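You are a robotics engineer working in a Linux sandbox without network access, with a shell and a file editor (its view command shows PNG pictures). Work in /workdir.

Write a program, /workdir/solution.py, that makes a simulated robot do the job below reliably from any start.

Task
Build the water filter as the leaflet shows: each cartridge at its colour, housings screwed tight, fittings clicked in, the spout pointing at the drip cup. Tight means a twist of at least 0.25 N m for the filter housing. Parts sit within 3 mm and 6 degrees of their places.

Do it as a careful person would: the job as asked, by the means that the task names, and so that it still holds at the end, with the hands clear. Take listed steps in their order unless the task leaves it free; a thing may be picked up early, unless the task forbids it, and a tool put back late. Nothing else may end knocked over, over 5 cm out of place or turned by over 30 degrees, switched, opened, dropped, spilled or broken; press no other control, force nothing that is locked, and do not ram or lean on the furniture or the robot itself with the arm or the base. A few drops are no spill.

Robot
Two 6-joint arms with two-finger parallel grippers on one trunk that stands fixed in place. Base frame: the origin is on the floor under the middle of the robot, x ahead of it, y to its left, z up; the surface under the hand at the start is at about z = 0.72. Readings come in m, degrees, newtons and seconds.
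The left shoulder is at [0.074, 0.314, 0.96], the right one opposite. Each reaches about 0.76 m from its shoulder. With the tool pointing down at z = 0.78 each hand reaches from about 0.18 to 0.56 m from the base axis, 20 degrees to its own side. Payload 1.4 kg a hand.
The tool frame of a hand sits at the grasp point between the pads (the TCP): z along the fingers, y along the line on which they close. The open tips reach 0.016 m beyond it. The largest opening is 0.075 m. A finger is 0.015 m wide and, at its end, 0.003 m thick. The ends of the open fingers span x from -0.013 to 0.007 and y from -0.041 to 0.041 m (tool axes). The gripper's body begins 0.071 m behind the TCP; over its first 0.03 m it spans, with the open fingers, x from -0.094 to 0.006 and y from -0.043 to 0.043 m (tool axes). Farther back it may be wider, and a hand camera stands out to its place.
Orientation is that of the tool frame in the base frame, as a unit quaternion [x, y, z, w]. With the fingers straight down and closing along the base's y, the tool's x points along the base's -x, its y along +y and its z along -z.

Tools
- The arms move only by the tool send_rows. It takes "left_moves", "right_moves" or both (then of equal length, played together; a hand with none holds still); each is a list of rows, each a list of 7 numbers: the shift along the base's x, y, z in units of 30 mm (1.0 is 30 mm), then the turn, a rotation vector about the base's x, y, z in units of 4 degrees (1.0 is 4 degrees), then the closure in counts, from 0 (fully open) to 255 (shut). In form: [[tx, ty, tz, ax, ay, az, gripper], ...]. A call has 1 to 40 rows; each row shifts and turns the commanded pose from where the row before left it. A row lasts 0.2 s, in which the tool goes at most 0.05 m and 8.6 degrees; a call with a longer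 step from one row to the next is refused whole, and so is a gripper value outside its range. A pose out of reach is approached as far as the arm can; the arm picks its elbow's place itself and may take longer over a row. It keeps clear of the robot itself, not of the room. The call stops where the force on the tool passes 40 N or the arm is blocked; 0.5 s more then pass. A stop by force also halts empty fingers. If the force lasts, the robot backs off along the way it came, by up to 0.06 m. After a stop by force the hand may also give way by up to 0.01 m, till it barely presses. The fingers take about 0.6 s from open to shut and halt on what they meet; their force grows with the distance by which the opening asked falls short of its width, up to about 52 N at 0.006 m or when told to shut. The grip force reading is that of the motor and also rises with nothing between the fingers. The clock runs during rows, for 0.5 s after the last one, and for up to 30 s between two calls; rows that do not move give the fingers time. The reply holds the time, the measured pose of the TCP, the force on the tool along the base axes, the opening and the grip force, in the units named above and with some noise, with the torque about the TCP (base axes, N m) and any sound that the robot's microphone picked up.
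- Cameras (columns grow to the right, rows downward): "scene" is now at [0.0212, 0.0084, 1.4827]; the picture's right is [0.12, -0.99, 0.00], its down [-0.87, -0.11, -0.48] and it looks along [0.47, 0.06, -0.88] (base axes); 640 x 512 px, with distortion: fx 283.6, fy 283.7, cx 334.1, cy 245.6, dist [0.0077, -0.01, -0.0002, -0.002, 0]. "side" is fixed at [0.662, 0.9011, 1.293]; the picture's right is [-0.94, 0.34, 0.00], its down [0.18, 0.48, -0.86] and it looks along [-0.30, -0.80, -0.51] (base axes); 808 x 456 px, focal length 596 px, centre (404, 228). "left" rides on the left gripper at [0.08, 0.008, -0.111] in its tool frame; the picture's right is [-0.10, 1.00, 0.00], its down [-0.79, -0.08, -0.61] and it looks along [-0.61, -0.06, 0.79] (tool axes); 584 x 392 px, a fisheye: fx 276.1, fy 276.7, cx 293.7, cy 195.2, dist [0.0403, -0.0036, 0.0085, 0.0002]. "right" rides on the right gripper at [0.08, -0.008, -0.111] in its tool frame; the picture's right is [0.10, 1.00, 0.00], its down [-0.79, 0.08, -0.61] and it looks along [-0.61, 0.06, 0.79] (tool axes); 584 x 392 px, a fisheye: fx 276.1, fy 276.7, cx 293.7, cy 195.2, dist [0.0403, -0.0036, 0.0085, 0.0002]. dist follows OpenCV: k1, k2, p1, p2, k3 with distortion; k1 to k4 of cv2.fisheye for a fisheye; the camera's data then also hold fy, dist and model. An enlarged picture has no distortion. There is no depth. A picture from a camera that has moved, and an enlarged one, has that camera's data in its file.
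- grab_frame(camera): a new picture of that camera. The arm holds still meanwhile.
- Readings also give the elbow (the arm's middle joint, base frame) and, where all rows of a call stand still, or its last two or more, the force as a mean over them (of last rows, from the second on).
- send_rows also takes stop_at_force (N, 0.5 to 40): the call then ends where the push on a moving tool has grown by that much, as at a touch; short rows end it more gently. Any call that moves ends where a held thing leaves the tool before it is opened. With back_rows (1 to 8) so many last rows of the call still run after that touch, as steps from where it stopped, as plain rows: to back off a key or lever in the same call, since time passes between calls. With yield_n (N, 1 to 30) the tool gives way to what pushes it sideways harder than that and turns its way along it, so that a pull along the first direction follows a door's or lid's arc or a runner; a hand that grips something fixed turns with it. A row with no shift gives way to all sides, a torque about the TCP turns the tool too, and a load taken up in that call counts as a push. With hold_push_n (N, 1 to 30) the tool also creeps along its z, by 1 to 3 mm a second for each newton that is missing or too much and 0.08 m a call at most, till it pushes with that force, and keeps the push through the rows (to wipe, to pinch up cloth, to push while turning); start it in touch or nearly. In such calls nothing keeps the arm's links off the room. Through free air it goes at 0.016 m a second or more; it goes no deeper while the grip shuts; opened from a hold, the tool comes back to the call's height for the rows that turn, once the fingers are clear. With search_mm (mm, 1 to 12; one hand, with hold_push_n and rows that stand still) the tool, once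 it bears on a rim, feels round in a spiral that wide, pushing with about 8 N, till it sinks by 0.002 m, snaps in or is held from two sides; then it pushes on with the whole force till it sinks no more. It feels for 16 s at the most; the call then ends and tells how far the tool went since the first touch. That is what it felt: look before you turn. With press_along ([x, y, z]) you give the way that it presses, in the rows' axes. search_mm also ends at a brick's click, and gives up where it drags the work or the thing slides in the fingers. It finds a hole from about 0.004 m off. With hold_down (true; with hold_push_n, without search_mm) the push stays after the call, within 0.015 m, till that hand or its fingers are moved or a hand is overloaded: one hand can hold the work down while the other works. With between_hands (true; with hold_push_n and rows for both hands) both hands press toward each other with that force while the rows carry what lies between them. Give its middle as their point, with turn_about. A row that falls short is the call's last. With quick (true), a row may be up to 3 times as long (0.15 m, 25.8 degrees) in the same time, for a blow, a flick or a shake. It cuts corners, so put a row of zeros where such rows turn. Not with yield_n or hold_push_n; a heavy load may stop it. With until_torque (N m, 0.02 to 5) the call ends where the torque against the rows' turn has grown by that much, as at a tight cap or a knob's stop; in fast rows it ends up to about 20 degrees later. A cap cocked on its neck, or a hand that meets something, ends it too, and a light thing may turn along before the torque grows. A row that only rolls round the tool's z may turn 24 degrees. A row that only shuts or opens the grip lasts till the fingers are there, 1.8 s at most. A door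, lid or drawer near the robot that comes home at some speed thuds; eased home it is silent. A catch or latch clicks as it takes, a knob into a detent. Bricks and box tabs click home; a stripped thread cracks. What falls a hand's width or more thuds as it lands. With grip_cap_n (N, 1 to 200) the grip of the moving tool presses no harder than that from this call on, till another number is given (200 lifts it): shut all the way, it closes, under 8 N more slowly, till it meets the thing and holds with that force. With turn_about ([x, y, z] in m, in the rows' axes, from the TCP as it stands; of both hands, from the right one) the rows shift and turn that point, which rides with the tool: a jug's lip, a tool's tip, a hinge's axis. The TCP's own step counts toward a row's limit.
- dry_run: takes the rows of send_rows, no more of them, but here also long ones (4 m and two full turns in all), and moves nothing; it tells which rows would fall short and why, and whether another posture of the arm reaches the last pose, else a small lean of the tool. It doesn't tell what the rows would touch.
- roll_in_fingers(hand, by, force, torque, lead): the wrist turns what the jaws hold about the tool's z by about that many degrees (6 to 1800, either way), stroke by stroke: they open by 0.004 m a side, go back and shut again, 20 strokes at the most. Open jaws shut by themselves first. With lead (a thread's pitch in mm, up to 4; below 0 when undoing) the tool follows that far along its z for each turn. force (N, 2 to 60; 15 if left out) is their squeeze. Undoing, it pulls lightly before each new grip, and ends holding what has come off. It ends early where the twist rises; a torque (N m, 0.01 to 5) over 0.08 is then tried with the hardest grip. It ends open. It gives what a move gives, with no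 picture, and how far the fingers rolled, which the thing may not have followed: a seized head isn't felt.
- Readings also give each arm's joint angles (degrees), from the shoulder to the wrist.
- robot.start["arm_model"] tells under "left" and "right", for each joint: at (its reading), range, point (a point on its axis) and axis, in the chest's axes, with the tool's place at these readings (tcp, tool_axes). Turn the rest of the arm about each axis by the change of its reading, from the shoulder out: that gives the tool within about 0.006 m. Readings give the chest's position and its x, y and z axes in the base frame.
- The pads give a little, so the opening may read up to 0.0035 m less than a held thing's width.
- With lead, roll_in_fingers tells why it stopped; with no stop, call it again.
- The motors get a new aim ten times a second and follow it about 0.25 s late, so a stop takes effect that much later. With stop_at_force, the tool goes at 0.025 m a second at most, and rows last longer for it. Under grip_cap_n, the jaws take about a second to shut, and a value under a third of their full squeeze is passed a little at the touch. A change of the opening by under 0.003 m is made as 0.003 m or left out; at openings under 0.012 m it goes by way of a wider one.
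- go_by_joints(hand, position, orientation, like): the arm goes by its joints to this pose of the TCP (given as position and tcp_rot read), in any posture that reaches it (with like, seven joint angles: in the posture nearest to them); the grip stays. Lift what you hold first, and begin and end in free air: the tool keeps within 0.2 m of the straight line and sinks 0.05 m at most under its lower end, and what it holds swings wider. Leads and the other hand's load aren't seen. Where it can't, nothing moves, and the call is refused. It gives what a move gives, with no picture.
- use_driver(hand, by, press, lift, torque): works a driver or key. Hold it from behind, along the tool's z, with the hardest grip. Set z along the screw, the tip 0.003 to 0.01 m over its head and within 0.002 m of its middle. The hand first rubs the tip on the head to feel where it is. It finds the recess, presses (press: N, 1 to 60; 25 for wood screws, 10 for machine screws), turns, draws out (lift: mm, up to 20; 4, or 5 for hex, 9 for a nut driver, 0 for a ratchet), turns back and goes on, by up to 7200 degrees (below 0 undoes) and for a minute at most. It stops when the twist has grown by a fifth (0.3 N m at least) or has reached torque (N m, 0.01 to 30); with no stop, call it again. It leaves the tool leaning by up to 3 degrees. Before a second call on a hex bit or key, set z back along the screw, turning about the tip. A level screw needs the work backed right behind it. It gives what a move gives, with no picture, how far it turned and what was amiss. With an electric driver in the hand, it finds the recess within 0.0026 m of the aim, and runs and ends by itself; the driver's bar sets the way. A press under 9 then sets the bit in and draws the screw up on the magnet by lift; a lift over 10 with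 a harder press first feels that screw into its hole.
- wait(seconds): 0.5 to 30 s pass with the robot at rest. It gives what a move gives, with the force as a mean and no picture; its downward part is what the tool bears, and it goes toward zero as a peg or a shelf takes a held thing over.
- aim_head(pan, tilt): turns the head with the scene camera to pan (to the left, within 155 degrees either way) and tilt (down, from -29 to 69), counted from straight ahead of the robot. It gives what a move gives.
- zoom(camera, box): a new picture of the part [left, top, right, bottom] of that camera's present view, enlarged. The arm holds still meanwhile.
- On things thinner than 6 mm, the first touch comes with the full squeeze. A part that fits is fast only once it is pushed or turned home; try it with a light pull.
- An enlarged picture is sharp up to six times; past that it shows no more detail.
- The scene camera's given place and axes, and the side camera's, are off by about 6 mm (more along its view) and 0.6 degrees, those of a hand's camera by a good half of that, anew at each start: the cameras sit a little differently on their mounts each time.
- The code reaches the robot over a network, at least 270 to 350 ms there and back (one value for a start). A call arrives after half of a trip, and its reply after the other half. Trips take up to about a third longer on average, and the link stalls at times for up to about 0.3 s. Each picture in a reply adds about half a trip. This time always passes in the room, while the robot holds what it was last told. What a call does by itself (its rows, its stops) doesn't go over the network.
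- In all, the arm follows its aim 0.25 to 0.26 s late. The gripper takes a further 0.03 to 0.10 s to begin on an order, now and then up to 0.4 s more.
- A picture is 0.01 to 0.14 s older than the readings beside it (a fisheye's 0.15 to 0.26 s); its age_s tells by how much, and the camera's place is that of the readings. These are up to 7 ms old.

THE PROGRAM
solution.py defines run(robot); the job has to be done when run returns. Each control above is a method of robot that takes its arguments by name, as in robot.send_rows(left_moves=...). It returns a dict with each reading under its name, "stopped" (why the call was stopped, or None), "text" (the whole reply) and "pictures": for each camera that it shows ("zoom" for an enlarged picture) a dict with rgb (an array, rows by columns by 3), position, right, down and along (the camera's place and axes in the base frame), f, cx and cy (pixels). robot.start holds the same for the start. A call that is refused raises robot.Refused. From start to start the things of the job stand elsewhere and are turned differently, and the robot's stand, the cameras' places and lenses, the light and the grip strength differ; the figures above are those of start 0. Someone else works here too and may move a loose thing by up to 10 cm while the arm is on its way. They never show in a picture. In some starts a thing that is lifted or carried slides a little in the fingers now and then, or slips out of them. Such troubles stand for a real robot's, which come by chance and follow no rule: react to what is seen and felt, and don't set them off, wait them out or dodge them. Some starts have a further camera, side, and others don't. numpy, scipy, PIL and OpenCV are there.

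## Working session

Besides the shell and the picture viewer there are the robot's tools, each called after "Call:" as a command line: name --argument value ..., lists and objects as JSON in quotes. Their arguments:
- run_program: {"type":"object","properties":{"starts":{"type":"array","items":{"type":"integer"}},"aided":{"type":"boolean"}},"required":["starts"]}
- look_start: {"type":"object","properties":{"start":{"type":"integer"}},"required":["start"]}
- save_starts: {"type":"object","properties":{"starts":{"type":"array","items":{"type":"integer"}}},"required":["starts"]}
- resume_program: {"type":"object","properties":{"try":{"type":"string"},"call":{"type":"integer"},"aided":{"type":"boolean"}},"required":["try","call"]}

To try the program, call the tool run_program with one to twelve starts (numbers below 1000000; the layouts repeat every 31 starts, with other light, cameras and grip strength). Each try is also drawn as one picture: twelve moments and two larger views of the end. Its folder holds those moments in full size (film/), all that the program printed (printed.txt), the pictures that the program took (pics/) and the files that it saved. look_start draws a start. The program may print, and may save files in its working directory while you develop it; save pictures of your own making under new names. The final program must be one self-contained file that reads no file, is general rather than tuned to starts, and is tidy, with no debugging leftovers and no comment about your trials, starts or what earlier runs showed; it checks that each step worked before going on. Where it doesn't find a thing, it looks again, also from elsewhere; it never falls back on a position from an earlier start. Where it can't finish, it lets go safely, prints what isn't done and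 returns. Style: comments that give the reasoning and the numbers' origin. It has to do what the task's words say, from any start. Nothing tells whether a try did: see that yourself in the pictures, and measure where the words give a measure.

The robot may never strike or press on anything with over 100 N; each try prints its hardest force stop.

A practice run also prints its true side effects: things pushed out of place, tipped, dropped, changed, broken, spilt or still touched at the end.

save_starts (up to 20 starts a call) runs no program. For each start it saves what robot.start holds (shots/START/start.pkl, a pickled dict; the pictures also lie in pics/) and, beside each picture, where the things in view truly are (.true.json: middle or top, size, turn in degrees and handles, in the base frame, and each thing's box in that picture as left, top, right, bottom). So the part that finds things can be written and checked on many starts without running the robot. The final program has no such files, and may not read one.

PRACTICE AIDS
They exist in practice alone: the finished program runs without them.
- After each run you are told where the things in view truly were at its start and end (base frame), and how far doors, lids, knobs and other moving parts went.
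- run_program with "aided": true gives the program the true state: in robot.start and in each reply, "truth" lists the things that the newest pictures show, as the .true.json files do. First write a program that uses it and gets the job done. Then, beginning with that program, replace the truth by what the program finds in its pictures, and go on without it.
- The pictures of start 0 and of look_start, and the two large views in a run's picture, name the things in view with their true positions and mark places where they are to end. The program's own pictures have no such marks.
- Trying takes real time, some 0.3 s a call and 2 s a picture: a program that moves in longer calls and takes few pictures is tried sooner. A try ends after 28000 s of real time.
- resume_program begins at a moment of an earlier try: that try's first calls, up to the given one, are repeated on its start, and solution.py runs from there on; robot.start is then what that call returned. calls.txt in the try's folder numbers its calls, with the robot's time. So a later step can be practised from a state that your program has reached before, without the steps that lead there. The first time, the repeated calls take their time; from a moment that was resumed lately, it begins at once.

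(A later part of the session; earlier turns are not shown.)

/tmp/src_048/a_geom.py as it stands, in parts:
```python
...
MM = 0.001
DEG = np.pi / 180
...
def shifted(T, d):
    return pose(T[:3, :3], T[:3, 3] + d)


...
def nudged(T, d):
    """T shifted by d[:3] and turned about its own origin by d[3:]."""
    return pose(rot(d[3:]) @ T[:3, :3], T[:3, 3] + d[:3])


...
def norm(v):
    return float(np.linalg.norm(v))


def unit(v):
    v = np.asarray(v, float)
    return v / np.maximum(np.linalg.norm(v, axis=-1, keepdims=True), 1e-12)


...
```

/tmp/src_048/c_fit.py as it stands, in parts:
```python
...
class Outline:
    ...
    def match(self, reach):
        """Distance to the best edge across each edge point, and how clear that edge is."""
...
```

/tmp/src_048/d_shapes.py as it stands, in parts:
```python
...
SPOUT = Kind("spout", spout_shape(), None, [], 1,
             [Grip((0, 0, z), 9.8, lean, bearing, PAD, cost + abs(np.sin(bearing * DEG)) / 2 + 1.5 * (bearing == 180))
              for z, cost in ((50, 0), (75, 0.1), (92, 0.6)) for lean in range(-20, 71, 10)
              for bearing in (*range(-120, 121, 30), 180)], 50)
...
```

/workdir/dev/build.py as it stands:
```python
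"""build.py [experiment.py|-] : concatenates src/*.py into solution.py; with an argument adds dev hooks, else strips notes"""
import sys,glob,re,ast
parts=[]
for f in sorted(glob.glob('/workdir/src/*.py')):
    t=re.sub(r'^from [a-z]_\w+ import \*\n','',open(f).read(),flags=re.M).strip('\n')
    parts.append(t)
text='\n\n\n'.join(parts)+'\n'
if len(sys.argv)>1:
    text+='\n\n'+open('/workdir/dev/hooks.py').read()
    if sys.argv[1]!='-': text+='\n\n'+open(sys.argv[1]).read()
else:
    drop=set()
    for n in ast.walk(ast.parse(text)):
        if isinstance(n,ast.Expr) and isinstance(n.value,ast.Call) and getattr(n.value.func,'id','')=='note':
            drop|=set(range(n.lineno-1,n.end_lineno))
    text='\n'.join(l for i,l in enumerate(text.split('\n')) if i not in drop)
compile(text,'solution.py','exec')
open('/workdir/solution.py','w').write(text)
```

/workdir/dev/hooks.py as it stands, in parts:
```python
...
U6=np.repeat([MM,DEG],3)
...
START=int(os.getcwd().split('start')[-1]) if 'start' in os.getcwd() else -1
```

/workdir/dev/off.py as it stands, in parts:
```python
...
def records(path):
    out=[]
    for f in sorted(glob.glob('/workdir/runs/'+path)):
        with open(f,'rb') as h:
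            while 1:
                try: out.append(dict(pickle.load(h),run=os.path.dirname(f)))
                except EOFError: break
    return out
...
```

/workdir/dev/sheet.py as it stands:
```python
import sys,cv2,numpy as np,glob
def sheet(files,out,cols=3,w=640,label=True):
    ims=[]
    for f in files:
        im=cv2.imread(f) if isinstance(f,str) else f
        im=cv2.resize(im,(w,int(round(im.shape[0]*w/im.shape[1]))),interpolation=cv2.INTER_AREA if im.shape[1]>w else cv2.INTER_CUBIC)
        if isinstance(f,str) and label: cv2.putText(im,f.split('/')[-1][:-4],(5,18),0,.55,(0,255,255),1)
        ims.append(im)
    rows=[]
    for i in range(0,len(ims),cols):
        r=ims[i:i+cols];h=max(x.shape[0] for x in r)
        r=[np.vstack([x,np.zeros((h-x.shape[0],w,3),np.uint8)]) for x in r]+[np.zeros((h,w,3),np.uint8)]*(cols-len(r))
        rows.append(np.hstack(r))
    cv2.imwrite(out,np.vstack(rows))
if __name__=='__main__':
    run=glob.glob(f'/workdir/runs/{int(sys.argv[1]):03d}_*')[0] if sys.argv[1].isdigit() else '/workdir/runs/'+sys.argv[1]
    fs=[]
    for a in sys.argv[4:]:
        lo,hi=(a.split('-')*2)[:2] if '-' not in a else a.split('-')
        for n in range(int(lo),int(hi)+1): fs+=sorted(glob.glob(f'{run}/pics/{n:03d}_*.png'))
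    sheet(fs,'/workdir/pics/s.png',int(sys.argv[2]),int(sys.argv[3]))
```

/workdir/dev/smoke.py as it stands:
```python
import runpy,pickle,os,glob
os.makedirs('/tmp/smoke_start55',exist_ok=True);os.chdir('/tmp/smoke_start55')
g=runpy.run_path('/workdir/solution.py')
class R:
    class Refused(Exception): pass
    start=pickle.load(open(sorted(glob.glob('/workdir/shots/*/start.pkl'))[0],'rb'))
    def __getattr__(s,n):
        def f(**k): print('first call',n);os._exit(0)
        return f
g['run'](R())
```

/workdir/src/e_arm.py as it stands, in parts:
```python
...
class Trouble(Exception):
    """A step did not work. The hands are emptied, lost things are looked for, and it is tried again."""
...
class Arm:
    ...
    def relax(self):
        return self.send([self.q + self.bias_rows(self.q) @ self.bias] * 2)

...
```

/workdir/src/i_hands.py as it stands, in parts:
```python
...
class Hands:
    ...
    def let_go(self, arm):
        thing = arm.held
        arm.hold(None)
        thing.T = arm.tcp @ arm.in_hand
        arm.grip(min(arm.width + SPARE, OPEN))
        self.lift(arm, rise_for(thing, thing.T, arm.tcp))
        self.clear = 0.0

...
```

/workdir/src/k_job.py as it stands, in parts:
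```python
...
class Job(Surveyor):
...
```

```bash
cd /workdir; ./n 052_start133 698 735 'among' | cut -c1-170; grep -n "^def fit" -A62 src/c_fit.py; grep -n "SPOUT" src/d_shapes.py src/h_plan.py src/j_survey.py src/g_find.py src/f_world.py src/e_arm.py
```

```text
#701 block 0.93 n 181 [-0.8 -0.5 0.8 -0.3 0 -0.1]
#701 loose 0.65 n 152 [0.7 -0.3 -0.1 1.7 0.3 1.1] 1.0 []
#702 land [1.2 -0.4 -1.3]
#703 down [0.5 0.5 1]
#704 grip 8.4 50.8 [0.2 0.4 1.1 0.2 -0.2 0.1]
#706 held 0.88 n 131 [-0.9 -9.6 -12.7 -0.9 -0.1 -1.4]
#709 held 0.87 n 135 [0 0.6 -0.7 0.4 0 0]
#710 base 0.89 n 188 [0.5 -0.5 0.5 0 0.1 0]
#711 land [-1.8 -2 -4.1]
#712 land [-1.3 0.3 -2.8]
#713 land [2 1 3.5]
#715 land [-0.5 0.2 -0.7]
#716 held 0.90 n 135 [-0.3 0.2 -0.3 0.1 0.1 0.1]
#717 base 0.88 n 180 [0.2 -0.6 0 0 0 0]
#718 at [1.4 -1.6 4.3] [-0.1 0.2] [6 2.9 0.4]
#719 held 0.81 n 119 [0.8 0 0.7 0 -0.5 -0.2]
#719 at [1.4 -0.8 4.9] [-0.2 -0.2] [6 2.9 0.4]
#720 at [-0.5 0.4 3.6] [0.1 -0.4] [-11.6 -6.5 -3.1]
#721 push 8 [-2 -1.1 6] False None
#722 push 14 [1.5 1.1 13.9] False None
#723 push 20 [0.8 0.2 20.2] False None
#724 push 25 [0.4 0.7 25.3] False None
#725 REPLY stopped in row 6 (right hand): the arm was blocked
#726 push 30 [-9.4 -4.8 -1.7] False stopped in row 6 (right hand): the arm was blocked
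#729 TROUBLE advance it does not click in
#729 PLAN spout 0.99 left 254 0
#734 base 0.84 n 178 [2 -1.4 1.4 -0.2 -0.1 0]
#734 loose 0.55 n 196 [-0.8 -0.4 0 0.2 1 4.6] 1.0 []
#735 land [0.1 -0.4 3.7]
335:def fit(view, shape, prior, cov):
336-    """The pose near the prior (uncertain by cov) at which the shape's edges meet those of the picture."""
337-    found = refine(view, shape, search(view, shape, prior, cov), prior, cov)
338-    return max([found] + [refine(view, shape, found.T @ twin, prior, cov) for twin in shape.twins],
339-               key=lambda f: f.support)
340-
341-
342-def refine(view, shape, T, prior, cov):
343-    """Fine stage of a fit: robust least squares on the distances to the nearest edges."""
344-    information = inv(cov)
345-    for reach in (6, 4, 3, 2, 2):
346-        outline = Outline(view, shape, T)
347-        if outline.count < 8:
348-            return Fit(prior, cov)
349-        reach *= outline.grain
350-        gap, clear = outline.match(reach)
351-        J = np.einsum("ni,nia->na", outline.normal, outline.motion)
352-        away = difference(T, prior)
353-        d = np.zeros(6)
354-        for _ in range(4):
355-            # Neighbouring points err together, so all of them count as about 60 readings to 0.5 px.
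356-            weight = clear / (1 + ((gap - J @ d) / (0.35 * reach)) ** 2) * min(1, 60 / len(gap))
357-            weight /= (0.5 * outline.grain) ** 2
358-            total = (J.T * weight) @ J + information
359-            d = np.linalg.solve(total, (J.T * weight) @ gap - information @ away)
360-        T = nudged(T, d)
361-    found = (np.abs(gap - J @ d) < 1.2 * outline.grain) & (clear > 0.25)
362-    return Fit(T, inv(total), float(found.mean()) / shape.clarity, outline.count, outline.count / outline.possible)
src/d_shapes.py:11:STEM, SPOUT_STEM, CAP_TOP, PIN_TOP, BLOCK_TOP, RACK_TOP = 14, 18.2, 105, 115, 23.1, 12
src/d_shapes.py:147:    stem(s, 6.15, SPOUT_STEM)
src/d_shapes.py:306:SPOUT = Kind("spout", spout_shape(), None, [], 1,
src/d_shapes.py:310:FITTINGS = (KNOB, NIPPLE, SPOUT)
src/h_plan.py:102:        if thing.kind is SPOUT:
src/h_plan.py:127:                if thing.kind is SPOUT:     # it stays in its block, and is swivelled by a quarter turn at most
src/j_survey.py:121:            spout = find_among(views, SPOUT, known, spout_stands(block, 72))
src/j_survey.py:124:                return [Thing(SPOUT, block.T @ pose(spin(2, turn), Z * BLOCK_TOP * MM), block)]
src/j_survey.py:142:            if not world.of_kind(SPOUT):
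src/j_survey.py:145:            missing = [kind.name for kind, count in STOCK + [(SPOUT, 1)] if len(world.of_kind(kind)) < count]
src/j_survey.py:174:            found = self.find_spout(views, known) if kind is SPOUT else find(views, kind, known, 1, levels_of(kind))
src/j_survey.py:176:            if not found and kind is not SPOUT:
```

```bash
cd /workdir; for r in runs/04[5678]_start* runs/052_start*; do awk -v r=$r '/PLAN/{k=$4} /does not click/{print r,$1,k}' $r/notes.txt; done; cat dev/fits.py | head -40; cd dev; python3 fits.py 052_start133 3 500 706 709 719
```

```text
runs/046_start29 #1603 inlet
runs/046_start30 #688 inlet
runs/046_start79 #729 inlet
runs/047_start109 #711 inlet
runs/047_start41 #708 inlet
runs/047_start60 #741 inlet
runs/048_start32 #679 inlet
runs/052_start133 #729 spout
runs/052_start58 #693 inlet
runs/052_start66 #715 inlet
runs/052_start68 #691 inlet
import sys,glob;sys.path[:0]=['/workdir/dev']
from sheet import *
run=sorted(glob.glob('/workdir/runs/'+sys.argv[1]+'*'))[0];fs=sorted(glob.glob(run+'/fits/*.jpg'))
sel=[f for f in fs if any(int(a.split('-')[0])<=int(f[-8:-4])<=int(a.split('-')[-1]) for a in sys.argv[4:])] if len(sys.argv)>4 else fs
sheet(sel,'/workdir/pics/s.png',int(sys.argv[2]),int(sys.argv[3]))
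```

View /workdir/pics/s.png

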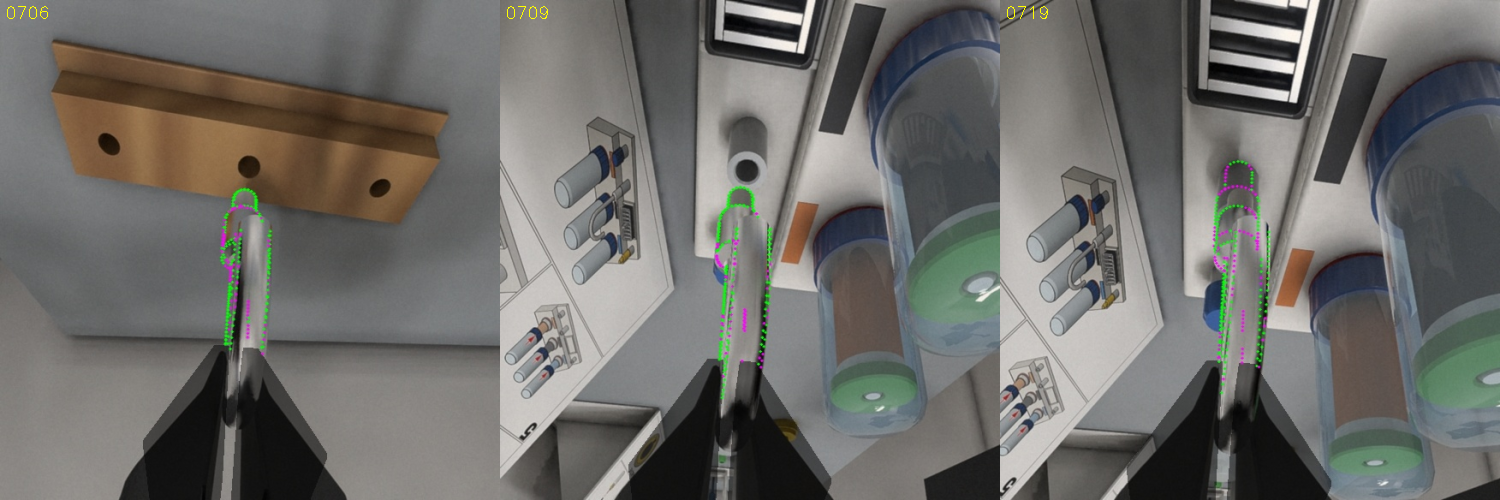

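```bash
cd /workdir; grep -n "^class Fit" -A8 src/c_fit.py; grep -n "clicked" src/*.py
./e <<'E'
sub('i','''            found = steady
''','''            found = steady
        ray, shift = unit((found.T - view.T)[:3, 3]), (found.T - thing.T)[:3, 3]
        if thing.kind is SPOUT and abs(shift @ ray) > max(7 * MM, 2 * norm(np.cross(shift, ray))):
            found.T = shifted(found.T, -ray * (shift @ ray))    # a mirror finish feigns that; a slide goes downward
''')
sub('k','''        to snap. Either way it is left in its socket."""''','''        to snap. If it doesn't, it is left in its socket; not so the spout, which might fall over."""''')
sub('k','''        arm.relax()
        seat.placed, seat.done, seat.thing.holder = True, arm.clicked, self.base
        self.let_go(arm)
''','''        arm.relax()
        if arm.clicked or seat.kind is not SPOUT:
            seat.placed, seat.done, seat.thing.holder = True, arm.clicked, self.base
            self.let_go(arm)
''')
E
cat > dev/x49.py <<'E'
from off import *
import re
np.set_printoptions(precision=1,suppress=True,linewidth=150)
sl=[]
for run in sorted(glob.glob('/workdir/runs/04[78]_start*')+glob.glob('/workdir/runs/052_start*')):
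    name=os.path.basename(run)
    notes={}
    for l in open(run+'/notes.txt'):
        m=re.match(r'#(\d+) \d+s held sup ([\d.]+) n (\d+).*\[(.*)\]',l)
        if m: notes[int(m[1])]=(float(m[2]),int(m[3]),np.array(m[4].split(),float))
    rs={r['call']:r for r in records(name+'/fits.pkl') if r['who']=='see_held' and r['kind']=='spout'}
    for call,r in rs.items():
        if call not in notes: continue
        sup,n,d=notes[call]
        T1=nudged(r['T0'],d*U6);e=(T1-r['T0'])[:3,3]/MM;ray=unit((T1-r['viewT'])[:3,3])
        sl.append(np.arcsin(-ray[2])/DEG)
        if norm(e)>6: print(name[2:],call,sup,n,'h %.1f z %.1f along %.1f across %.1f rot %.1f slope %.0f'%(norm(e[:2]),e[2],e@ray,norm(e-ray*(e@ray)),norm(d[3:]),sl[-1]), 'REJ' if abs(e@ray)>max(7,2*norm(np.cross(e,ray))) else '')
print(np.percentile(sl,[0,10,50,90,100]))
E
cd dev; python3 x49.py
```

```text
305:class Fit:
306-    """A fitted pose T with its covariance; `support` is the share of edges found where it puts them."""
307-
308-    def __init__(self, T, cov, support=0.0, count=0, share=0.0):
309-        self.T, self.cov, self.support, self.count, self.share = T, cov, support, count, share
310-
311-
312-def search(view, shape, T, cov):
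313-    """Coarse stage of a fit: random nudges drawn ever closer round the best ones so far."""
src/a_geom.py:5:clicked in; last the spout, pointing at the cup.
src/e_arm.py:64:        self.clicked = False        # whether a catch has been heard since the last thing was taken
src/e_arm.py:83:        self.clicked |= any(sound in str(reply.get("heard")) for sound in ("snap", "click"))
src/e_arm.py:302:            self.in_hand, self.clicked, self.clung = inv(self.tcp) @ thing.T, False, 0
src/k_job.py:181:            note("push", force, arm.force, arm.clicked, stopped)
src/k_job.py:182:            if arm.clicked or stopped:
src/k_job.py:185:        seat.placed, seat.done, seat.thing.holder = True, arm.clicked, self.base
src/k_job.py:190:            print("The %s has clicked in, but is not seen to sit straight." % seat.kind.name)
7_start109 748 0.79 94 h 13.8 z -6.7 along 15.0 across 3.2 rot 3.3 slope 38 REJ
8_start104 725 1.0 95 h 4.0 z 7.6 along -8.6 across 0.6 rot 1.8 slope 59 REJ
2_start133 706 0.88 131 h 9.6 z -12.7 along 15.9 across 0.7 rot 1.6 slope 50 REJ
2_start167 752 1.02 45 h 23.5 z 0.3 along 8.6 across 21.8 rot 10.1 slope 68 
2_start66 787 1.01 120 h 2.0 z -7.0 along 6.4 across 3.4 rot 1.4 slope 46 
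[ 8.  43.3 45.7 52.7 73.2]
```

```bash
cd /workdir; ./e <<'E'
sub('i','''        ray, shift = unit((found.T - view.T)[:3, 3]), (found.T - thing.T)[:3, 3]
        if thing.kind is SPOUT and abs(shift @ ray) > max(7 * MM, 2 * norm(np.cross(shift, ray))):
            found.T = shifted(found.T, -ray * (shift @ ray))    # a mirror finish feigns that; a slide goes downward
''','''        # A real slide is vertical. A long one that rather follows the line of sight is a trick of the spout's shine.
        ray, shift = unit((found.T - view.T)[:3, 3]), (found.T - thing.T)[:3, 3]
        if thing.kind is SPOUT and abs(shift @ ray) > 7 * MM and norm(np.cross(shift, ray)) < norm(shift[:2]):
            found.T = shifted(found.T, -ray * (shift @ ray))
''')
E
cat > exp.py <<'E'
LIMIT=85
SAVE_VIEWS=True
TEST={201:1}
_click=Job.click
def _ck(self,arm,seat):
    if seat.kind is SPOUT and TEST.pop(START,0):
        raise Trouble('TEST unclicked spout')
    return _click(self,arm,seat)
Job.click=_ck
E
grep -n "_click\|_ck\b\|^TEST" dev/*.py | head; python3 dev/build.py exp.py; python3 -u dev/smoke.py | tail -3; python3 -c "print([(s,s%31) for s in (133,201,226,229,233,202,203,204,205,206,207,208)])"
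```

```text
first call go_by_joints
[(133, 9), (201, 15), (226, 9), (229, 12), (233, 16), (202, 16), (203, 17), (204, 18), (205, 19), (206, 20), (207, 21), (208, 22)]
```

Call:
run_program --starts '[133,201,226,229,233,203,204,205,206,207,208,209]'

```text
start 133: the program ran to its end; ended at 1677 s after 729 calls; force stops 0; side effects: none; picture: runs/053_start133/film.png
truly, at the start (base frame, m): water filter base middle [0.461, -0.053, 0.75], turned 90.0 degrees; seal ring middle [0.291, 0.042, 0.734], turned -87.0 degrees; sediment cartridge middle [0.265, 0.234, 0.777], turned -89.0 degrees; spacer disc middle [0.313, -0.474, 0.725], turned -103.0 degrees; seal ring middle [0.295, -0.046, 0.734], turned -87.0 degrees; carbon cartridge middle [0.47, 0.143, 0.777], turned -89.0 degrees; spacer disc middle [0.551, -0.469, 0.725], turned 85.0 degrees; seal ring middle [0.3, -0.133, 0.734], turned -87.0 degrees; ceramic cartridge middle [0.541, 0.19, 0.777], turned -67.0 degrees; spacer disc middle [0.683, -0.35, 0.725], turned 134.0 degrees; drip cup middle [0.267, -0.249, 0.73], turned -83.0 degrees; drip grid middle [0.298, 0.159, 0.733], turned -163.0 degrees; filter housing middle [0.298, 0.361, 0.748], turned 80.0 degrees; filter housing middle [0.415, 0.228, 0.785], turned -58.0 degrees; filter housing middle [0.577, 0.299, 0.748], turned -155.0 degrees; inlet nipple middle [0.358, -0.495, 0.73], turned -9.0 degrees
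truly, at the end (base frame, m): water filter base middle [0.461, -0.053, 0.75], turned 90.0 degrees; seal ring middle [0.431, -0.141, 0.758], turned -128.0 degrees; sediment cartridge middle [0.431, -0.141, 0.813], turned -129.0 degrees; spacer disc middle [0.431, -0.053, 0.866], turned 22.0 degrees; seal ring middle [0.432, -0.054, 0.758], turned -150.0 degrees; carbon cartridge middle [0.431, -0.053, 0.813], turned -120.0 degrees; spacer disc middle [0.431, 0.035, 0.866], turned -146.0 degrees; seal ring middle [0.431, 0.035, 0.758], turned -150.0 degrees; ceramic cartridge middle [0.431, 0.035, 0.813], turned -8.0 degrees; spacer disc middle [0.43, -0.141, 0.866], turned 166.0 degrees; drip cup middle [0.512, -0.09, 0.744], turned -90.0 degrees; drip grid middle [0.513, -0.09, 0.751], turned -90.0 degrees; filter housing middle [0.431, -0.053, 0.825], turned -168.0 degrees; filter housing middle [0.431, -0.141, 0.825], turned -65.0 degrees; filter housing middle [0.432, 0.035, 0.825], turned 88.0 degrees; inlet nipple middle [0.511, -0.166, 0.764], turned -9.0 degrees
The water filter is built.
calls 729 troubles 0

start 201: the program ran to its end; ended at 2238 s after 933 calls; force stops 0; side effects: none; picture: runs/053_start201/film.png
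truly, at the start (base frame, m): water filter base middle [0.485, 0.077, 0.75], turned -95.0 degrees; seal ring middle [0.301, 0.159, 0.734], turned -89.0 degrees; sediment cartridge middle [0.338, 0.234, 0.777], turned 100.0 degrees; spacer disc middle [0.281, -0.341, 0.725], turned -46.0 degrees; seal ring middle [0.302, 0.071, 0.734], turned -89.0 degrees; carbon cartridge middle [0.384, 0.308, 0.777], turned -140.0 degrees; spacer disc middle [0.501, -0.354, 0.725], turned -146.0 degrees; seal ring middle [0.303, -0.017, 0.734], turned -89.0 degrees; ceramic cartridge middle [0.56, 0.303, 0.777], turned 37.0 degrees; spacer disc middle [0.486, -0.114, 0.725], turned -87.0 degrees; drip cup middle [0.364, -0.135, 0.73], turned -3.0 degrees; drip grid middle [0.27, 0.343, 0.733], turned 150.0 degrees; filter housing middle [0.366, 0.425, 0.748], turned 80.0 degrees; filter housing middle [0.461, 0.39, 0.785], turned -100.0 degrees; filter housing middle [0.684, 0.355, 0.748], turned -58.0 degrees; inlet nipple middle [0.228, -0.038, 0.73], turned -152.0 degrees
truly, at the end (base frame, m): water filter base middle [0.485, 0.077, 0.75], turned -95.0 degrees; seal ring middle [0.515, 0.075, 0.758], turned -3.0 degrees; sediment cartridge middle [0.522, 0.162, 0.813], turned 28.0 degrees; spacer disc middle [0.507, -0.013, 0.866], turned 71.0 degrees; seal ring middle [0.508, -0.013, 0.758], turned 46.0 degrees; carbon cartridge middle [0.515, 0.074, 0.813], turned -135.0 degrees; spacer disc middle [0.514, 0.075, 0.866], turned -94.0 degrees; seal ring middle [0.521, 0.163, 0.758], turned 158.0 degrees; ceramic cartridge middle [0.507, -0.013, 0.813], turned -48.0 degrees; spacer disc middle [0.522, 0.162, 0.866], turned -21.0 degrees; drip cup middle [0.438, 0.118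, 0.744], turned 85.0 degrees; drip grid middle [0.439, 0.118, 0.751], turned 85.0 degrees; filter housing middle [0.507, -0.013, 0.825], turned -160.0 degrees; filter housing middle [0.514, 0.075, 0.825], turned -156.0 degrees; filter housing middle [0.522, 0.163, 0.825], turned 107.0 degrees; inlet nipple middle [0.444, 0.193, 0.764], turned 114.0 degrees
The water filter is built.
calls 933 troubles 4

start 226: the program ran to its end; ended at 1741 s after 739 calls; force stops 0; side effects: none; picture: runs/053_start226/film.png
truly, at the start (base frame, m): water filter base middle [0.461, -0.053, 0.75], turned 90.0 degrees; seal ring middle [0.291, 0.042, 0.734], turned -87.0 degrees; sediment cartridge middle [0.265, 0.234, 0.777], turned -89.0 degrees; spacer disc middle [0.313, -0.474, 0.725], turned -103.0 degrees; seal ring middle [0.295, -0.046, 0.734], turned -87.0 degrees; carbon cartridge middle [0.47, 0.143, 0.777], turned -89.0 degrees; spacer disc middle [0.551, -0.469, 0.725], turned 85.0 degrees; seal ring middle [0.3, -0.133, 0.734], turned -87.0 degrees; ceramic cartridge middle [0.541, 0.19, 0.777], turned -67.0 degrees; spacer disc middle [0.683, -0.35, 0.725], turned 134.0 degrees; drip cup middle [0.267, -0.249, 0.73], turned -83.0 degrees; drip grid middle [0.298, 0.159, 0.733], turned -163.0 degrees; filter housing middle [0.298, 0.361, 0.748], turned 80.0 degrees; filter housing middle [0.415, 0.228, 0.785], turned -58.0 degrees; filter housing middle [0.577, 0.299, 0.748], turned -155.0 degrees; inlet nipple middle [0.358, -0.495, 0.73], turned -9.0 degrees
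truly, at the end (base frame, m): water filter base middle [0.461, -0.053, 0.75], turned 90.0 degrees; seal ring middle [0.432, 0.034, 0.758], turned -71.0 degrees; sediment cartridge middle [0.43, -0.142, 0.813], turned -129.0 degrees; spacer disc middle [0.431, -0.142, 0.866], turned -19.0 degrees; seal ring middle [0.431, -0.053, 0.758], turned -148.0 degrees; carbon cartridge middle [0.431, -0.053, 0.813], turned -175.0 degrees; spacer disc middle [0.432, 0.034, 0.866], turned -144.0 degrees; seal ring middle [0.431, -0.141, 0.758], turned -149.0 degrees; ceramic cartridge middle [0.432, 0.035, 0.813], turned -8.0 degrees; spacer disc middle [0.431, -0.054, 0.866], turned 109.0 degrees; drip cup middle [0.513, -0.09, 0.744], turned -90.0 degrees; drip grid middle [0.514, -0.089, 0.751], turned 90.0 degrees; filter housing middle [0.431, -0.053, 0.825], turned -167.0 degrees; filter housing middle [0.431, -0.141, 0.825], turned -64.0 degrees; filter housing middle [0.431, 0.035, 0.825], turned 164.0 degrees; inlet nipple middle [0.511, -0.166, 0.764], turned -11.0 degrees
The water filter is built.
calls 739 troubles 1

start 229: the program ran to its end; ended at 1851 s after 778 calls; force stops 0; side effects: none; picture: runs/053_start229/film.png
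truly, at the start (base frame, m): water filter base middle [0.487, -0.012, 0.75], turned 92.0 degrees; seal ring middle [0.282, 0.09, 0.734], turned -93.0 degrees; sediment cartridge middle [0.354, 0.269, 0.777], turned 175.0 degrees; spacer disc middle [0.358, -0.035, 0.725], turned -81.0 degrees; seal ring middle [0.277, 0.003, 0.734], turned -93.0 degrees; carbon cartridge middle [0.376, 0.194, 0.777], turned -165.0 degrees; spacer disc middle [0.656, -0.336, 0.725], turned 103.0 degrees; seal ring middle [0.272, -0.085, 0.734], turned -93.0 degrees; ceramic cartridge middle [0.48, 0.184, 0.777], turned -3.0 degrees; spacer disc middle [0.47, -0.223, 0.725], turned 120.0 degrees; drip cup middle [0.324, -0.189, 0.73], turned 173.0 degrees; drip grid middle [0.277, 0.205, 0.733], turned -121.0 degrees; filter housing middle [0.302, 0.391, 0.748], turned 99.0 degrees; filter housing middle [0.443, 0.305, 0.785], turned -90.0 degrees; filter housing middle [0.535, 0.308, 0.748], turned 11.0 degrees; inlet nipple middle [0.452, -0.38, 0.73], turned 158.0 degrees
truly, at the end (base frame, m): water filter base middle [0.487, -0.012, 0.75], turned 92.0 degrees; seal ring middle [0.458, -0.013, 0.758], turned 47.0 degrees; sediment cartridge middle [0.461, -0.101, 0.813], turned 117.0 degrees; spacer disc middle [0.455, 0.074, 0.866], turned -130.0 degrees; seal ring middle [0.455, 0.075, 0.758], turned 150.0 degrees; carbon cartridge middle [0.457, -0.013, 0.813], turned 116.0 degrees; spacer disc middle [0.461, -0.101, 0.866], turned 124.0 degrees; seal ring middle [0.461, -0.101, 0.758], turned -153.0 degrees; ceramic cartridge middle [0.454, 0.075, 0.813], turned -11.0 degrees; spacer disc middle [0.457, -0.013, 0.866], turned -149.0 degrees; drip cup middle [0.539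, -0.047, 0.744], turned -88.0 degrees; drip grid middle [0.539, -0.046, 0.751], turned -88.0 degrees; filter housing middle [0.46, -0.101, 0.825], turned 162.0 degrees; filter housing middle [0.457, -0.013, 0.825], turned -64.0 degrees; filter housing middle [0.454, 0.075, 0.825], turned 87.0 degrees; inlet nipple middle [0.541, -0.122, 0.764], turned -107.0 degrees
The water filter is built.
calls 778 troubles 1

start 233: the program ran to its end; ended at 1806 s after 746 calls; force stops 0; side effects: none; picture: runs/053_start233/film.png
truly, at the start (base frame, m): water filter base middle [0.456, 0.07, 0.75], turned 76.0 degrees; seal ring middle [0.291, 0.156, 0.734], turned -98.0 degrees; sediment cartridge middle [0.36, 0.262, 0.777], turned -94.0 degrees; spacer disc middle [0.515, -0.164, 0.725], turned -152.0 degrees; seal ring middle [0.28, 0.068, 0.734], turned -98.0 degrees; carbon cartridge middle [0.449, 0.288, 0.777], turned 149.0 degrees; spacer disc middle [0.358, -0.343, 0.725], turned -116.0 degrees; seal ring middle [0.268, -0.019, 0.734], turned -98.0 degrees; ceramic cartridge middle [0.66, 0.32, 0.777], turned 15.0 degrees; spacer disc middle [0.273, -0.293, 0.725], turned -92.0 degrees; drip cup middle [0.303, -0.147, 0.73], turned -108.0 degrees; drip grid middle [0.277, 0.293, 0.733], turned -91.0 degrees; filter housing middle [0.359, 0.374, 0.748], turned 94.0 degrees; filter housing middle [0.529, 0.32, 0.785], turned -88.0 degrees; filter housing middle [0.52, 0.433, 0.748], turned 28.0 degrees; inlet nipple middle [0.543, -0.235, 0.73], turned 79.0 degrees
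truly, at the end (base frame, m): water filter base middle [0.455, 0.07, 0.75], turned 76.0 degrees; seal ring middle [0.448, 0.162, 0.758], turned -47.0 degrees; sediment cartridge middle [0.404, -0.008, 0.813], turned 141.0 degrees; spacer disc middle [0.447, 0.163, 0.866], turned 170.0 degrees; seal ring middle [0.427, 0.077, 0.758], turned -142.0 degrees; carbon cartridge middle [0.426, 0.077, 0.813], turned 45.0 degrees; spacer disc middle [0.426, 0.077, 0.866], turned -20.0 degrees; seal ring middle [0.404, -0.008, 0.758], turned -135.0 degrees; ceramic cartridge middle [0.448, 0.163, 0.813], turned 1.0 degrees; spacer disc middle [0.405, -0.009, 0.866], turned 96.0 degrees; drip cup middle [0.495, 0.021, 0.744], turned -105.0 degrees; drip grid middle [0.495, 0.021, 0.751], turned -105.0 degrees; filter housing middle [0.404, -0.008, 0.825], turned 179.0 degrees; filter housing middle [0.426, 0.077, 0.825], turned -81.0 degrees; filter housing middle [0.448, 0.162, 0.825], turned 120.0 degrees; inlet nipple middle [0.476, -0.051, 0.764], turned -127.0 degrees
The water filter is built.
calls 746 troubles 0

start 203: the program ran to its end; ended at 1900 s after 813 calls; force stops 0; side effects: none; picture: runs/053_start203/film.png
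truly, at the start (base frame, m): water filter base middle [0.484, -0.049, 0.75], turned -95.0 degrees; seal ring middle [0.318, 0.08, 0.734], turned -97.0 degrees; sediment cartridge middle [0.372, 0.195, 0.777], turned 25.0 degrees; spacer disc middle [0.3, -0.276, 0.725], turned -115.0 degrees; seal ring middle [0.307, -0.007, 0.734], turned -97.0 degrees; carbon cartridge middle [0.558, 0.163, 0.777], turned 176.0 degrees; spacer disc middle [0.499, -0.378, 0.725], turned -89.0 degrees; seal ring middle [0.296, -0.095, 0.734], turned -97.0 degrees; ceramic cartridge middle [0.458, 0.201, 0.777], turned -162.0 degrees; spacer disc middle [0.28, -0.388, 0.725], turned 99.0 degrees; drip cup middle [0.283, -0.19, 0.73], turned -90.0 degrees; drip grid middle [0.289, 0.19, 0.733], turned -97.0 degrees; filter housing middle [0.33, 0.363, 0.748], turned 58.0 degrees; filter housing middle [0.452, 0.35, 0.785], turned -104.0 degrees; filter housing middle [0.648, 0.356, 0.748], turned 142.0 degrees; inlet nipple middle [0.294, -0.268, 0.74], turned 178.0 degrees
truly, at the end (base frame, m): water filter base middle [0.484, -0.049, 0.75], turned -95.0 degrees; seal ring middle [0.514, -0.051, 0.758], turned 55.0 degrees; sediment cartridge middle [0.522, 0.036, 0.813], turned 0.0 degrees; spacer disc middle [0.507, -0.14, 0.866], turned -15.0 degrees; seal ring middle [0.522, 0.036, 0.758], turned 115.0 degrees; carbon cartridge middle [0.514, -0.051, 0.813], turned 102.0 degrees; spacer disc middle [0.522, 0.036, 0.866], turned -57.0 degrees; seal ring middle [0.507, -0.14, 0.758], turned 30.0 degrees; ceramic cartridge middle [0.506, -0.14, 0.813], turned 113.0 degrees; spacer disc middle [0.514, -0.051, 0.866], turned 24.0 degrees; drip cup middle [0.438, -0.009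, 0.744], turned -95.0 degrees; drip grid middle [0.439, -0.009, 0.751], turned -95.0 degrees; filter housing middle [0.506, -0.14, 0.825], turned 158.0 degrees; filter housing middle [0.514, -0.052, 0.825], turned -98.0 degrees; filter housing middle [0.522, 0.036, 0.825], turned 136.0 degrees; inlet nipple middle [0.444, 0.067, 0.764], turned -134.0 degrees
The water filter is built.
calls 813 troubles 2

start 204: the program ran to its end; ended at 1783 s after 765 calls; force stops 1, the hardest at 40 N; side effects: none; picture: runs/053_start204/film.png
truly, at the start (base frame, m): water filter base middle [0.427, 0.036, 0.75], turned -87.0 degrees; seal ring middle [0.287, 0.095, 0.734], turned -92.0 degrees; sediment cartridge middle [0.352, 0.247, 0.777], turned -60.0 degrees; spacer disc middle [0.373, -0.378, 0.725], turned 53.0 degrees; seal ring middle [0.284, 0.007, 0.734], turned -92.0 degrees; carbon cartridge middle [0.472, 0.233, 0.777], turned -83.0 degrees; spacer disc middle [0.415, -0.172, 0.725], turned -83.0 degrees; seal ring middle [0.282, -0.081, 0.734], turned -92.0 degrees; ceramic cartridge middle [0.544, 0.246, 0.777], turned -135.0 degrees; spacer disc middle [0.525, -0.21, 0.725], turned -23.0 degrees; drip cup middle [0.306, -0.199, 0.73], turned 156.0 degrees; drip grid middle [0.265, 0.235, 0.733], turned -100.0 degrees; filter housing middle [0.31, 0.366, 0.748], turned 28.0 degrees; filter housing middle [0.443, 0.305, 0.785], turned -90.0 degrees; filter housing middle [0.476, 0.389, 0.748], turned 124.0 degrees; inlet nipple middle [0.501, -0.35, 0.73], turned 95.0 degrees
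truly, at the end (base frame, m): water filter base middle [0.427, 0.037, 0.75], turned -87.0 degrees; seal ring middle [0.452, 0.126, 0.758], turned 154.0 degrees; sediment cartridge middle [0.453, 0.126, 0.813], turned -97.0 degrees; spacer disc middle [0.461, -0.05, 0.866], turned 120.0 degrees; seal ring middle [0.457, 0.038, 0.758], turned 133.0 degrees; carbon cartridge middle [0.457, 0.038, 0.813], turned 179.0 degrees; spacer disc middle [0.452, 0.126, 0.866], turned -35.0 degrees; seal ring middle [0.461, -0.049, 0.758], turned 34.0 degrees; ceramic cartridge middle [0.461, -0.049, 0.813], turned -72.0 degrees; spacer disc middle [0.457, 0.038, 0.866], turned -70.0 degrees; drip cup middle [0.375, 0.07, 0.744], turned 93.0 degrees; drip grid middle [0.375, 0.069, 0.751], turned -87.0 degrees; filter housing middle [0.461, -0.05, 0.825], turned 178.0 degrees; filter housing middle [0.456, 0.038, 0.825], turned -143.0 degrees; filter housing middle [0.452, 0.126, 0.825], turned 113.0 degrees; inlet nipple middle [0.371, 0.146, 0.764], turned 177.0 degrees
The water filter is built.
calls 765 troubles 1

start 205: the program ran to its end; ended at 1958 s after 836 calls; force stops 0; side effects: none; picture: runs/053_start205/film.png
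truly, at the start (base frame, m): water filter base middle [0.439, 0.046, 0.75], turned -93.0 degrees; seal ring middle [0.282, 0.108, 0.734], turned -84.0 degrees; sediment cartridge middle [0.337, 0.242, 0.777], turned 95.0 degrees; spacer disc middle [0.241, -0.296, 0.725], turned 151.0 degrees; seal ring middle [0.291, 0.02, 0.734], turned -84.0 degrees; carbon cartridge middle [0.393, 0.26, 0.777], turned -90.0 degrees; spacer disc middle [0.358, -0.161, 0.725], turned -110.0 degrees; seal ring middle [0.299, -0.067, 0.734], turned -84.0 degrees; ceramic cartridge middle [0.49, 0.25, 0.777], turned 163.0 degrees; spacer disc middle [0.548, -0.283, 0.725], turned 48.0 degrees; drip cup middle [0.22, -0.167, 0.73], turned 35.0 degrees; drip grid middle [0.206, 0.324, 0.733], turned -13.0 degrees; filter housing middle [0.304, 0.324, 0.748], turned 65.0 degrees; filter housing middle [0.4, 0.325, 0.785], turned -89.0 degrees; filter housing middle [0.595, 0.371, 0.748], turned -50.0 degrees; inlet nipple middle [0.186, 0.004, 0.73], turned -127.0 degrees
truly, at the end (base frame, m): water filter base middle [0.438, 0.047, 0.75], turned -93.0 degrees; seal ring middle [0.472, 0.134, 0.758], turned 154.0 degrees; sediment cartridge middle [0.473, 0.133, 0.813], turned -9.0 degrees; spacer disc middle [0.464, -0.042, 0.866], turned 142.0 degrees; seal ring middle [0.469, 0.045, 0.758], turned -80.0 degrees; carbon cartridge middle [0.468, 0.045, 0.813], turned -63.0 degrees; spacer disc middle [0.468, 0.045, 0.866], turned -106.0 degrees; seal ring middle [0.464, -0.043, 0.758], turned 45.0 degrees; ceramic cartridge middle [0.464, -0.042, 0.813], turned 80.0 degrees; spacer disc middle [0.472, 0.133, 0.866], turned 63.0 degrees; drip cup middle [0.391, 0.086, 0.744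], turned 87.0 degrees; drip grid middle [0.391, 0.085, 0.751], turned -93.0 degrees; filter housing middle [0.464, -0.043, 0.825], turned 171.0 degrees; filter housing middle [0.468, 0.045, 0.825], turned -67.0 degrees; filter housing middle [0.473, 0.133, 0.825], turned 101.0 degrees; inlet nipple middle [0.394, 0.161, 0.764], turned 103.0 degrees
The water filter is built.
calls 836 troubles 2

start 206: the program ran to its end; ended at 1784 s after 758 calls; force stops 0; side effects: none; picture: runs/053_start206/film.png
truly, at the start (base frame, m): water filter base middle [0.463, 0.066, 0.75], turned -88.0 degrees; seal ring middle [0.3, 0.213, 0.734], turned -81.0 degrees; sediment cartridge middle [0.44, 0.33, 0.777], turned -108.0 degrees; spacer disc middle [0.436, -0.125, 0.725], turned -89.0 degrees; seal ring middle [0.314, 0.126, 0.734], turned -81.0 degrees; carbon cartridge middle [0.432, 0.251, 0.777], turned 27.0 degrees; spacer disc middle [0.54, -0.161, 0.725], turned 92.0 degrees; seal ring middle [0.329, 0.04, 0.734], turned -81.0 degrees; ceramic cartridge middle [0.529, 0.253, 0.777], turned -118.0 degrees; spacer disc middle [0.347, -0.347, 0.725], turned 116.0 degrees; drip cup middle [0.297, -0.104, 0.73], turned -86.0 degrees; drip grid middle [0.361, 0.335, 0.733], turned -168.0 degrees; filter housing middle [0.364, 0.441, 0.748], turned -162.0 degrees; filter housing middle [0.502, 0.445, 0.748], turned 60.0 degrees; filter housing middle [0.622, 0.298, 0.748], turned -140.0 degrees; inlet nipple middle [0.362, -0.188, 0.73], turned 12.0 degrees
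truly, at the end (base frame, m): water filter base middle [0.463, 0.065, 0.75], turned -88.0 degrees; seal ring middle [0.49, 0.154, 0.758], turned -176.0 degrees; sediment cartridge middle [0.491, 0.154, 0.813], turned 154.0 degrees; spacer disc middle [0.496, -0.021, 0.866], turned -32.0 degrees; seal ring middle [0.496, -0.021, 0.758], turned -18.0 degrees; carbon cartridge middle [0.493, 0.067, 0.813], turned -11.0 degrees; spacer disc middle [0.49, 0.153, 0.866], turned 43.0 degrees; seal ring middle [0.494, 0.066, 0.758], turned -27.0 degrees; ceramic cartridge middle [0.496, -0.022, 0.813], turned 154.0 degrees; spacer disc middle [0.493, 0.066, 0.866], turned -144.0 degrees; drip cup middle [0.412, 0.101, 0.744], turned -88.0 degrees; drip grid middle [0.413, 0.1, 0.751], turned -89.0 degrees; filter housing middle [0.496, -0.022, 0.825], turned 163.0 degrees; filter housing middle [0.493, 0.066, 0.825], turned -172.0 degrees; filter housing middle [0.49, 0.154, 0.825], turned 82.0 degrees; inlet nipple middle [0.41, 0.176, 0.764], turned 106.0 degrees
The water filter is built.
calls 758 troubles 0

start 207: the program ran to its end; ended at 1713 s after 735 calls; force stops 0; side effects: none; picture: runs/053_start207/film.png
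truly, at the start (base frame, m): water filter base middle [0.459, -0.012, 0.75], turned -86.0 degrees; seal ring middle [0.316, 0.113, 0.734], turned -100.0 degrees; sediment cartridge middle [0.381, 0.21, 0.777], turned -169.0 degrees; spacer disc middle [0.422, -0.395, 0.725], turned 18.0 degrees; seal ring middle [0.301, 0.026, 0.734], turned -100.0 degrees; carbon cartridge middle [0.469, 0.175, 0.777], turned 178.0 degrees; spacer disc middle [0.299, -0.374, 0.725], turned 36.0 degrees; seal ring middle [0.286, -0.061, 0.734], turned -100.0 degrees; ceramic cartridge middle [0.524, 0.193, 0.777], turned -83.0 degrees; spacer disc middle [0.656, -0.269, 0.725], turned -6.0 degrees; drip cup middle [0.316, -0.168, 0.73], turned -86.0 degrees; drip grid middle [0.258, 0.209, 0.733], turned -85.0 degrees; filter housing middle [0.319, 0.269, 0.748], turned -90.0 degrees; filter housing middle [0.409, 0.363, 0.748], turned 135.0 degrees; filter housing middle [0.615, 0.315, 0.748], turned 8.0 degrees; inlet nipple middle [0.233, -0.228, 0.73], turned -103.0 degrees
truly, at the end (base frame, m): water filter base middle [0.459, -0.012, 0.75], turned -86.0 degrees; seal ring middle [0.489, -0.01, 0.758], turned -24.0 degrees; sediment cartridge middle [0.483, 0.077, 0.813], turned 155.0 degrees; spacer disc middle [0.483, 0.078, 0.866], turned 80.0 degrees; seal ring middle [0.495, -0.097, 0.758], turned 25.0 degrees; carbon cartridge middle [0.488, -0.01, 0.813], turned 142.0 degrees; spacer disc middle [0.489, -0.01, 0.866], turned 154.0 degrees; seal ring middle [0.483, 0.078, 0.758], turned 156.0 degrees; ceramic cartridge middle [0.495, -0.098, 0.813], turned -29.0 degrees; spacer disc middle [0.494, -0.098, 0.866], turned -30.0 degrees; drip cup middle [0.407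, 0.021, 0.744], turned -86.0 degrees; drip grid middle [0.407, 0.02, 0.751], turned -86.0 degrees; filter housing middle [0.489, -0.01, 0.825], turned 125.0 degrees; filter housing middle [0.483, 0.078, 0.825], turned 128.0 degrees; filter housing middle [0.495, -0.098, 0.825], turned 167.0 degrees; inlet nipple middle [0.402, 0.097, 0.764], turned -163.0 degrees
The water filter is built.
calls 735 troubles 1

start 208: the program ran to its end; ended at 1817 s after 743 calls; force stops 0; side effects: none; picture: runs/053_start208/film.png
truly, at the start (base frame, m): water filter base middle [0.473, 0.02, 0.75], turned -81.0 degrees; seal ring middle [0.295, 0.103, 0.734], turned -89.0 degrees; sediment cartridge middle [0.433, 0.214, 0.777], turned -81.0 degrees; spacer disc middle [0.424, -0.174, 0.725], turned -103.0 degrees; seal ring middle [0.297, 0.015, 0.734], turned -89.0 degrees; carbon cartridge middle [0.442, 0.306, 0.777], turned 2.0 degrees; spacer disc middle [0.427, -0.384, 0.725], turned 126.0 degrees; seal ring middle [0.299, -0.072, 0.734], turned -89.0 degrees; ceramic cartridge middle [0.526, 0.211, 0.777], turned 172.0 degrees; spacer disc middle [0.615, -0.312, 0.725], turned 21.0 degrees; drip cup middle [0.274, -0.202, 0.73], turned -72.0 degrees; drip grid middle [0.254, 0.242, 0.733], turned -94.0 degrees; filter housing middle [0.336, 0.367, 0.748], turned -103.0 degrees; filter housing middle [0.473, 0.396, 0.748], turned 162.0 degrees; filter housing middle [0.633, 0.306, 0.748], turned -6.0 degrees; inlet nipple middle [0.463, -0.175, 0.73], turned -41.0 degrees
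truly, at the end (base frame, m): water filter base middle [0.473, 0.02, 0.75], turned -81.0 degrees; seal ring middle [0.489, 0.112, 0.758], turned 150.0 degrees; sediment cartridge middle [0.489, 0.112, 0.813], turned -102.0 degrees; spacer disc middle [0.516, -0.063, 0.866], turned -16.0 degrees; seal ring middle [0.504, 0.024, 0.758], turned 139.0 degrees; carbon cartridge middle [0.502, 0.024, 0.813], turned -28.0 degrees; spacer disc middle [0.502, 0.025, 0.866], turned 154.0 degrees; seal ring middle [0.517, -0.062, 0.758], turned 34.0 degrees; ceramic cartridge middle [0.516, -0.062, 0.813], turned 71.0 degrees; spacer disc middle [0.489, 0.112, 0.866], turned 11.0 degrees; drip cup middle [0.419, 0.047, 0.744], turned 99.0 degrees; drip grid middle [0.419, 0.047, 0.751], turned -81.0 degrees; filter housing middle [0.517, -0.063, 0.825], turned 180.0 degrees; filter housing middle [0.503, 0.024, 0.825], turned 171.0 degrees; filter housing middle [0.489, 0.111, 0.825], turned 121.0 degrees; inlet nipple middle [0.406, 0.122, 0.764], turned 134.0 degrees
The water filter is built.
calls 743 troubles 0

start 209: the program ran to its end; ended at 1818 s after 762 calls; force stops 0; side effects: none; picture: runs/053_start209/film.png
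truly, at the start (base frame, m): water filter base middle [0.428, 0.017, 0.75], turned -88.0 degrees; seal ring middle [0.286, 0.092, 0.734], turned -100.0 degrees; sediment cartridge middle [0.286, 0.25, 0.777], turned -95.0 degrees; spacer disc middle [0.458, -0.183, 0.725], turned 46.0 degrees; seal ring middle [0.27, 0.005, 0.734], turned -100.0 degrees; carbon cartridge middle [0.396, 0.202, 0.777], turned 32.0 degrees; spacer disc middle [0.618, -0.323, 0.725], turned -166.0 degrees; seal ring middle [0.254, -0.081, 0.734], turned -100.0 degrees; ceramic cartridge middle [0.465, 0.224, 0.777], turned -85.0 degrees; spacer disc middle [0.541, -0.268, 0.725], turned 13.0 degrees; drip cup middle [0.238, -0.185, 0.73], turned -90.0 degrees; drip grid middle [0.219, 0.174, 0.733], turned -7.0 degrees; filter housing middle [0.397, 0.377, 0.748], turned 14.0 degrees; filter housing middle [0.464, 0.296, 0.785], turned -84.0 degrees; filter housing middle [0.554, 0.364, 0.748], turned 100.0 degrees; inlet nipple middle [0.177, -0.264, 0.73], turned 41.0 degrees
truly, at the end (base frame, m): water filter base middle [0.427, 0.018, 0.75], turned -88.0 degrees; seal ring middle [0.453, 0.108, 0.758], turned 151.0 degrees; sediment cartridge middle [0.454, 0.107, 0.813], turned -12.0 degrees; spacer disc middle [0.461, -0.068, 0.866], turned 117.0 degrees; seal ring middle [0.458, 0.02, 0.758], turned -158.0 degrees; carbon cartridge middle [0.457, 0.019, 0.813], turned -5.0 degrees; spacer disc middle [0.454, 0.107, 0.866], turned -169.0 degrees; seal ring middle [0.462, -0.069, 0.758], turned 30.0 degrees; ceramic cartridge middle [0.461, -0.068, 0.813], turned -154.0 degrees; spacer disc middle [0.457, 0.019, 0.866], turned -9.0 degrees; drip cup middle [0.376, 0.053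, 0.744], turned 93.0 degrees; drip grid middle [0.376, 0.053, 0.751], turned -87.0 degrees; filter housing middle [0.457, 0.019, 0.825], turned 166.0 degrees; filter housing middle [0.461, -0.069, 0.825], turned -138.0 degrees; filter housing middle [0.454, 0.107, 0.825], turned 116.0 degrees; inlet nipple middle [0.373, 0.128, 0.764], turned 111.0 degrees
The water filter is built.
calls 762 troubles 1
```

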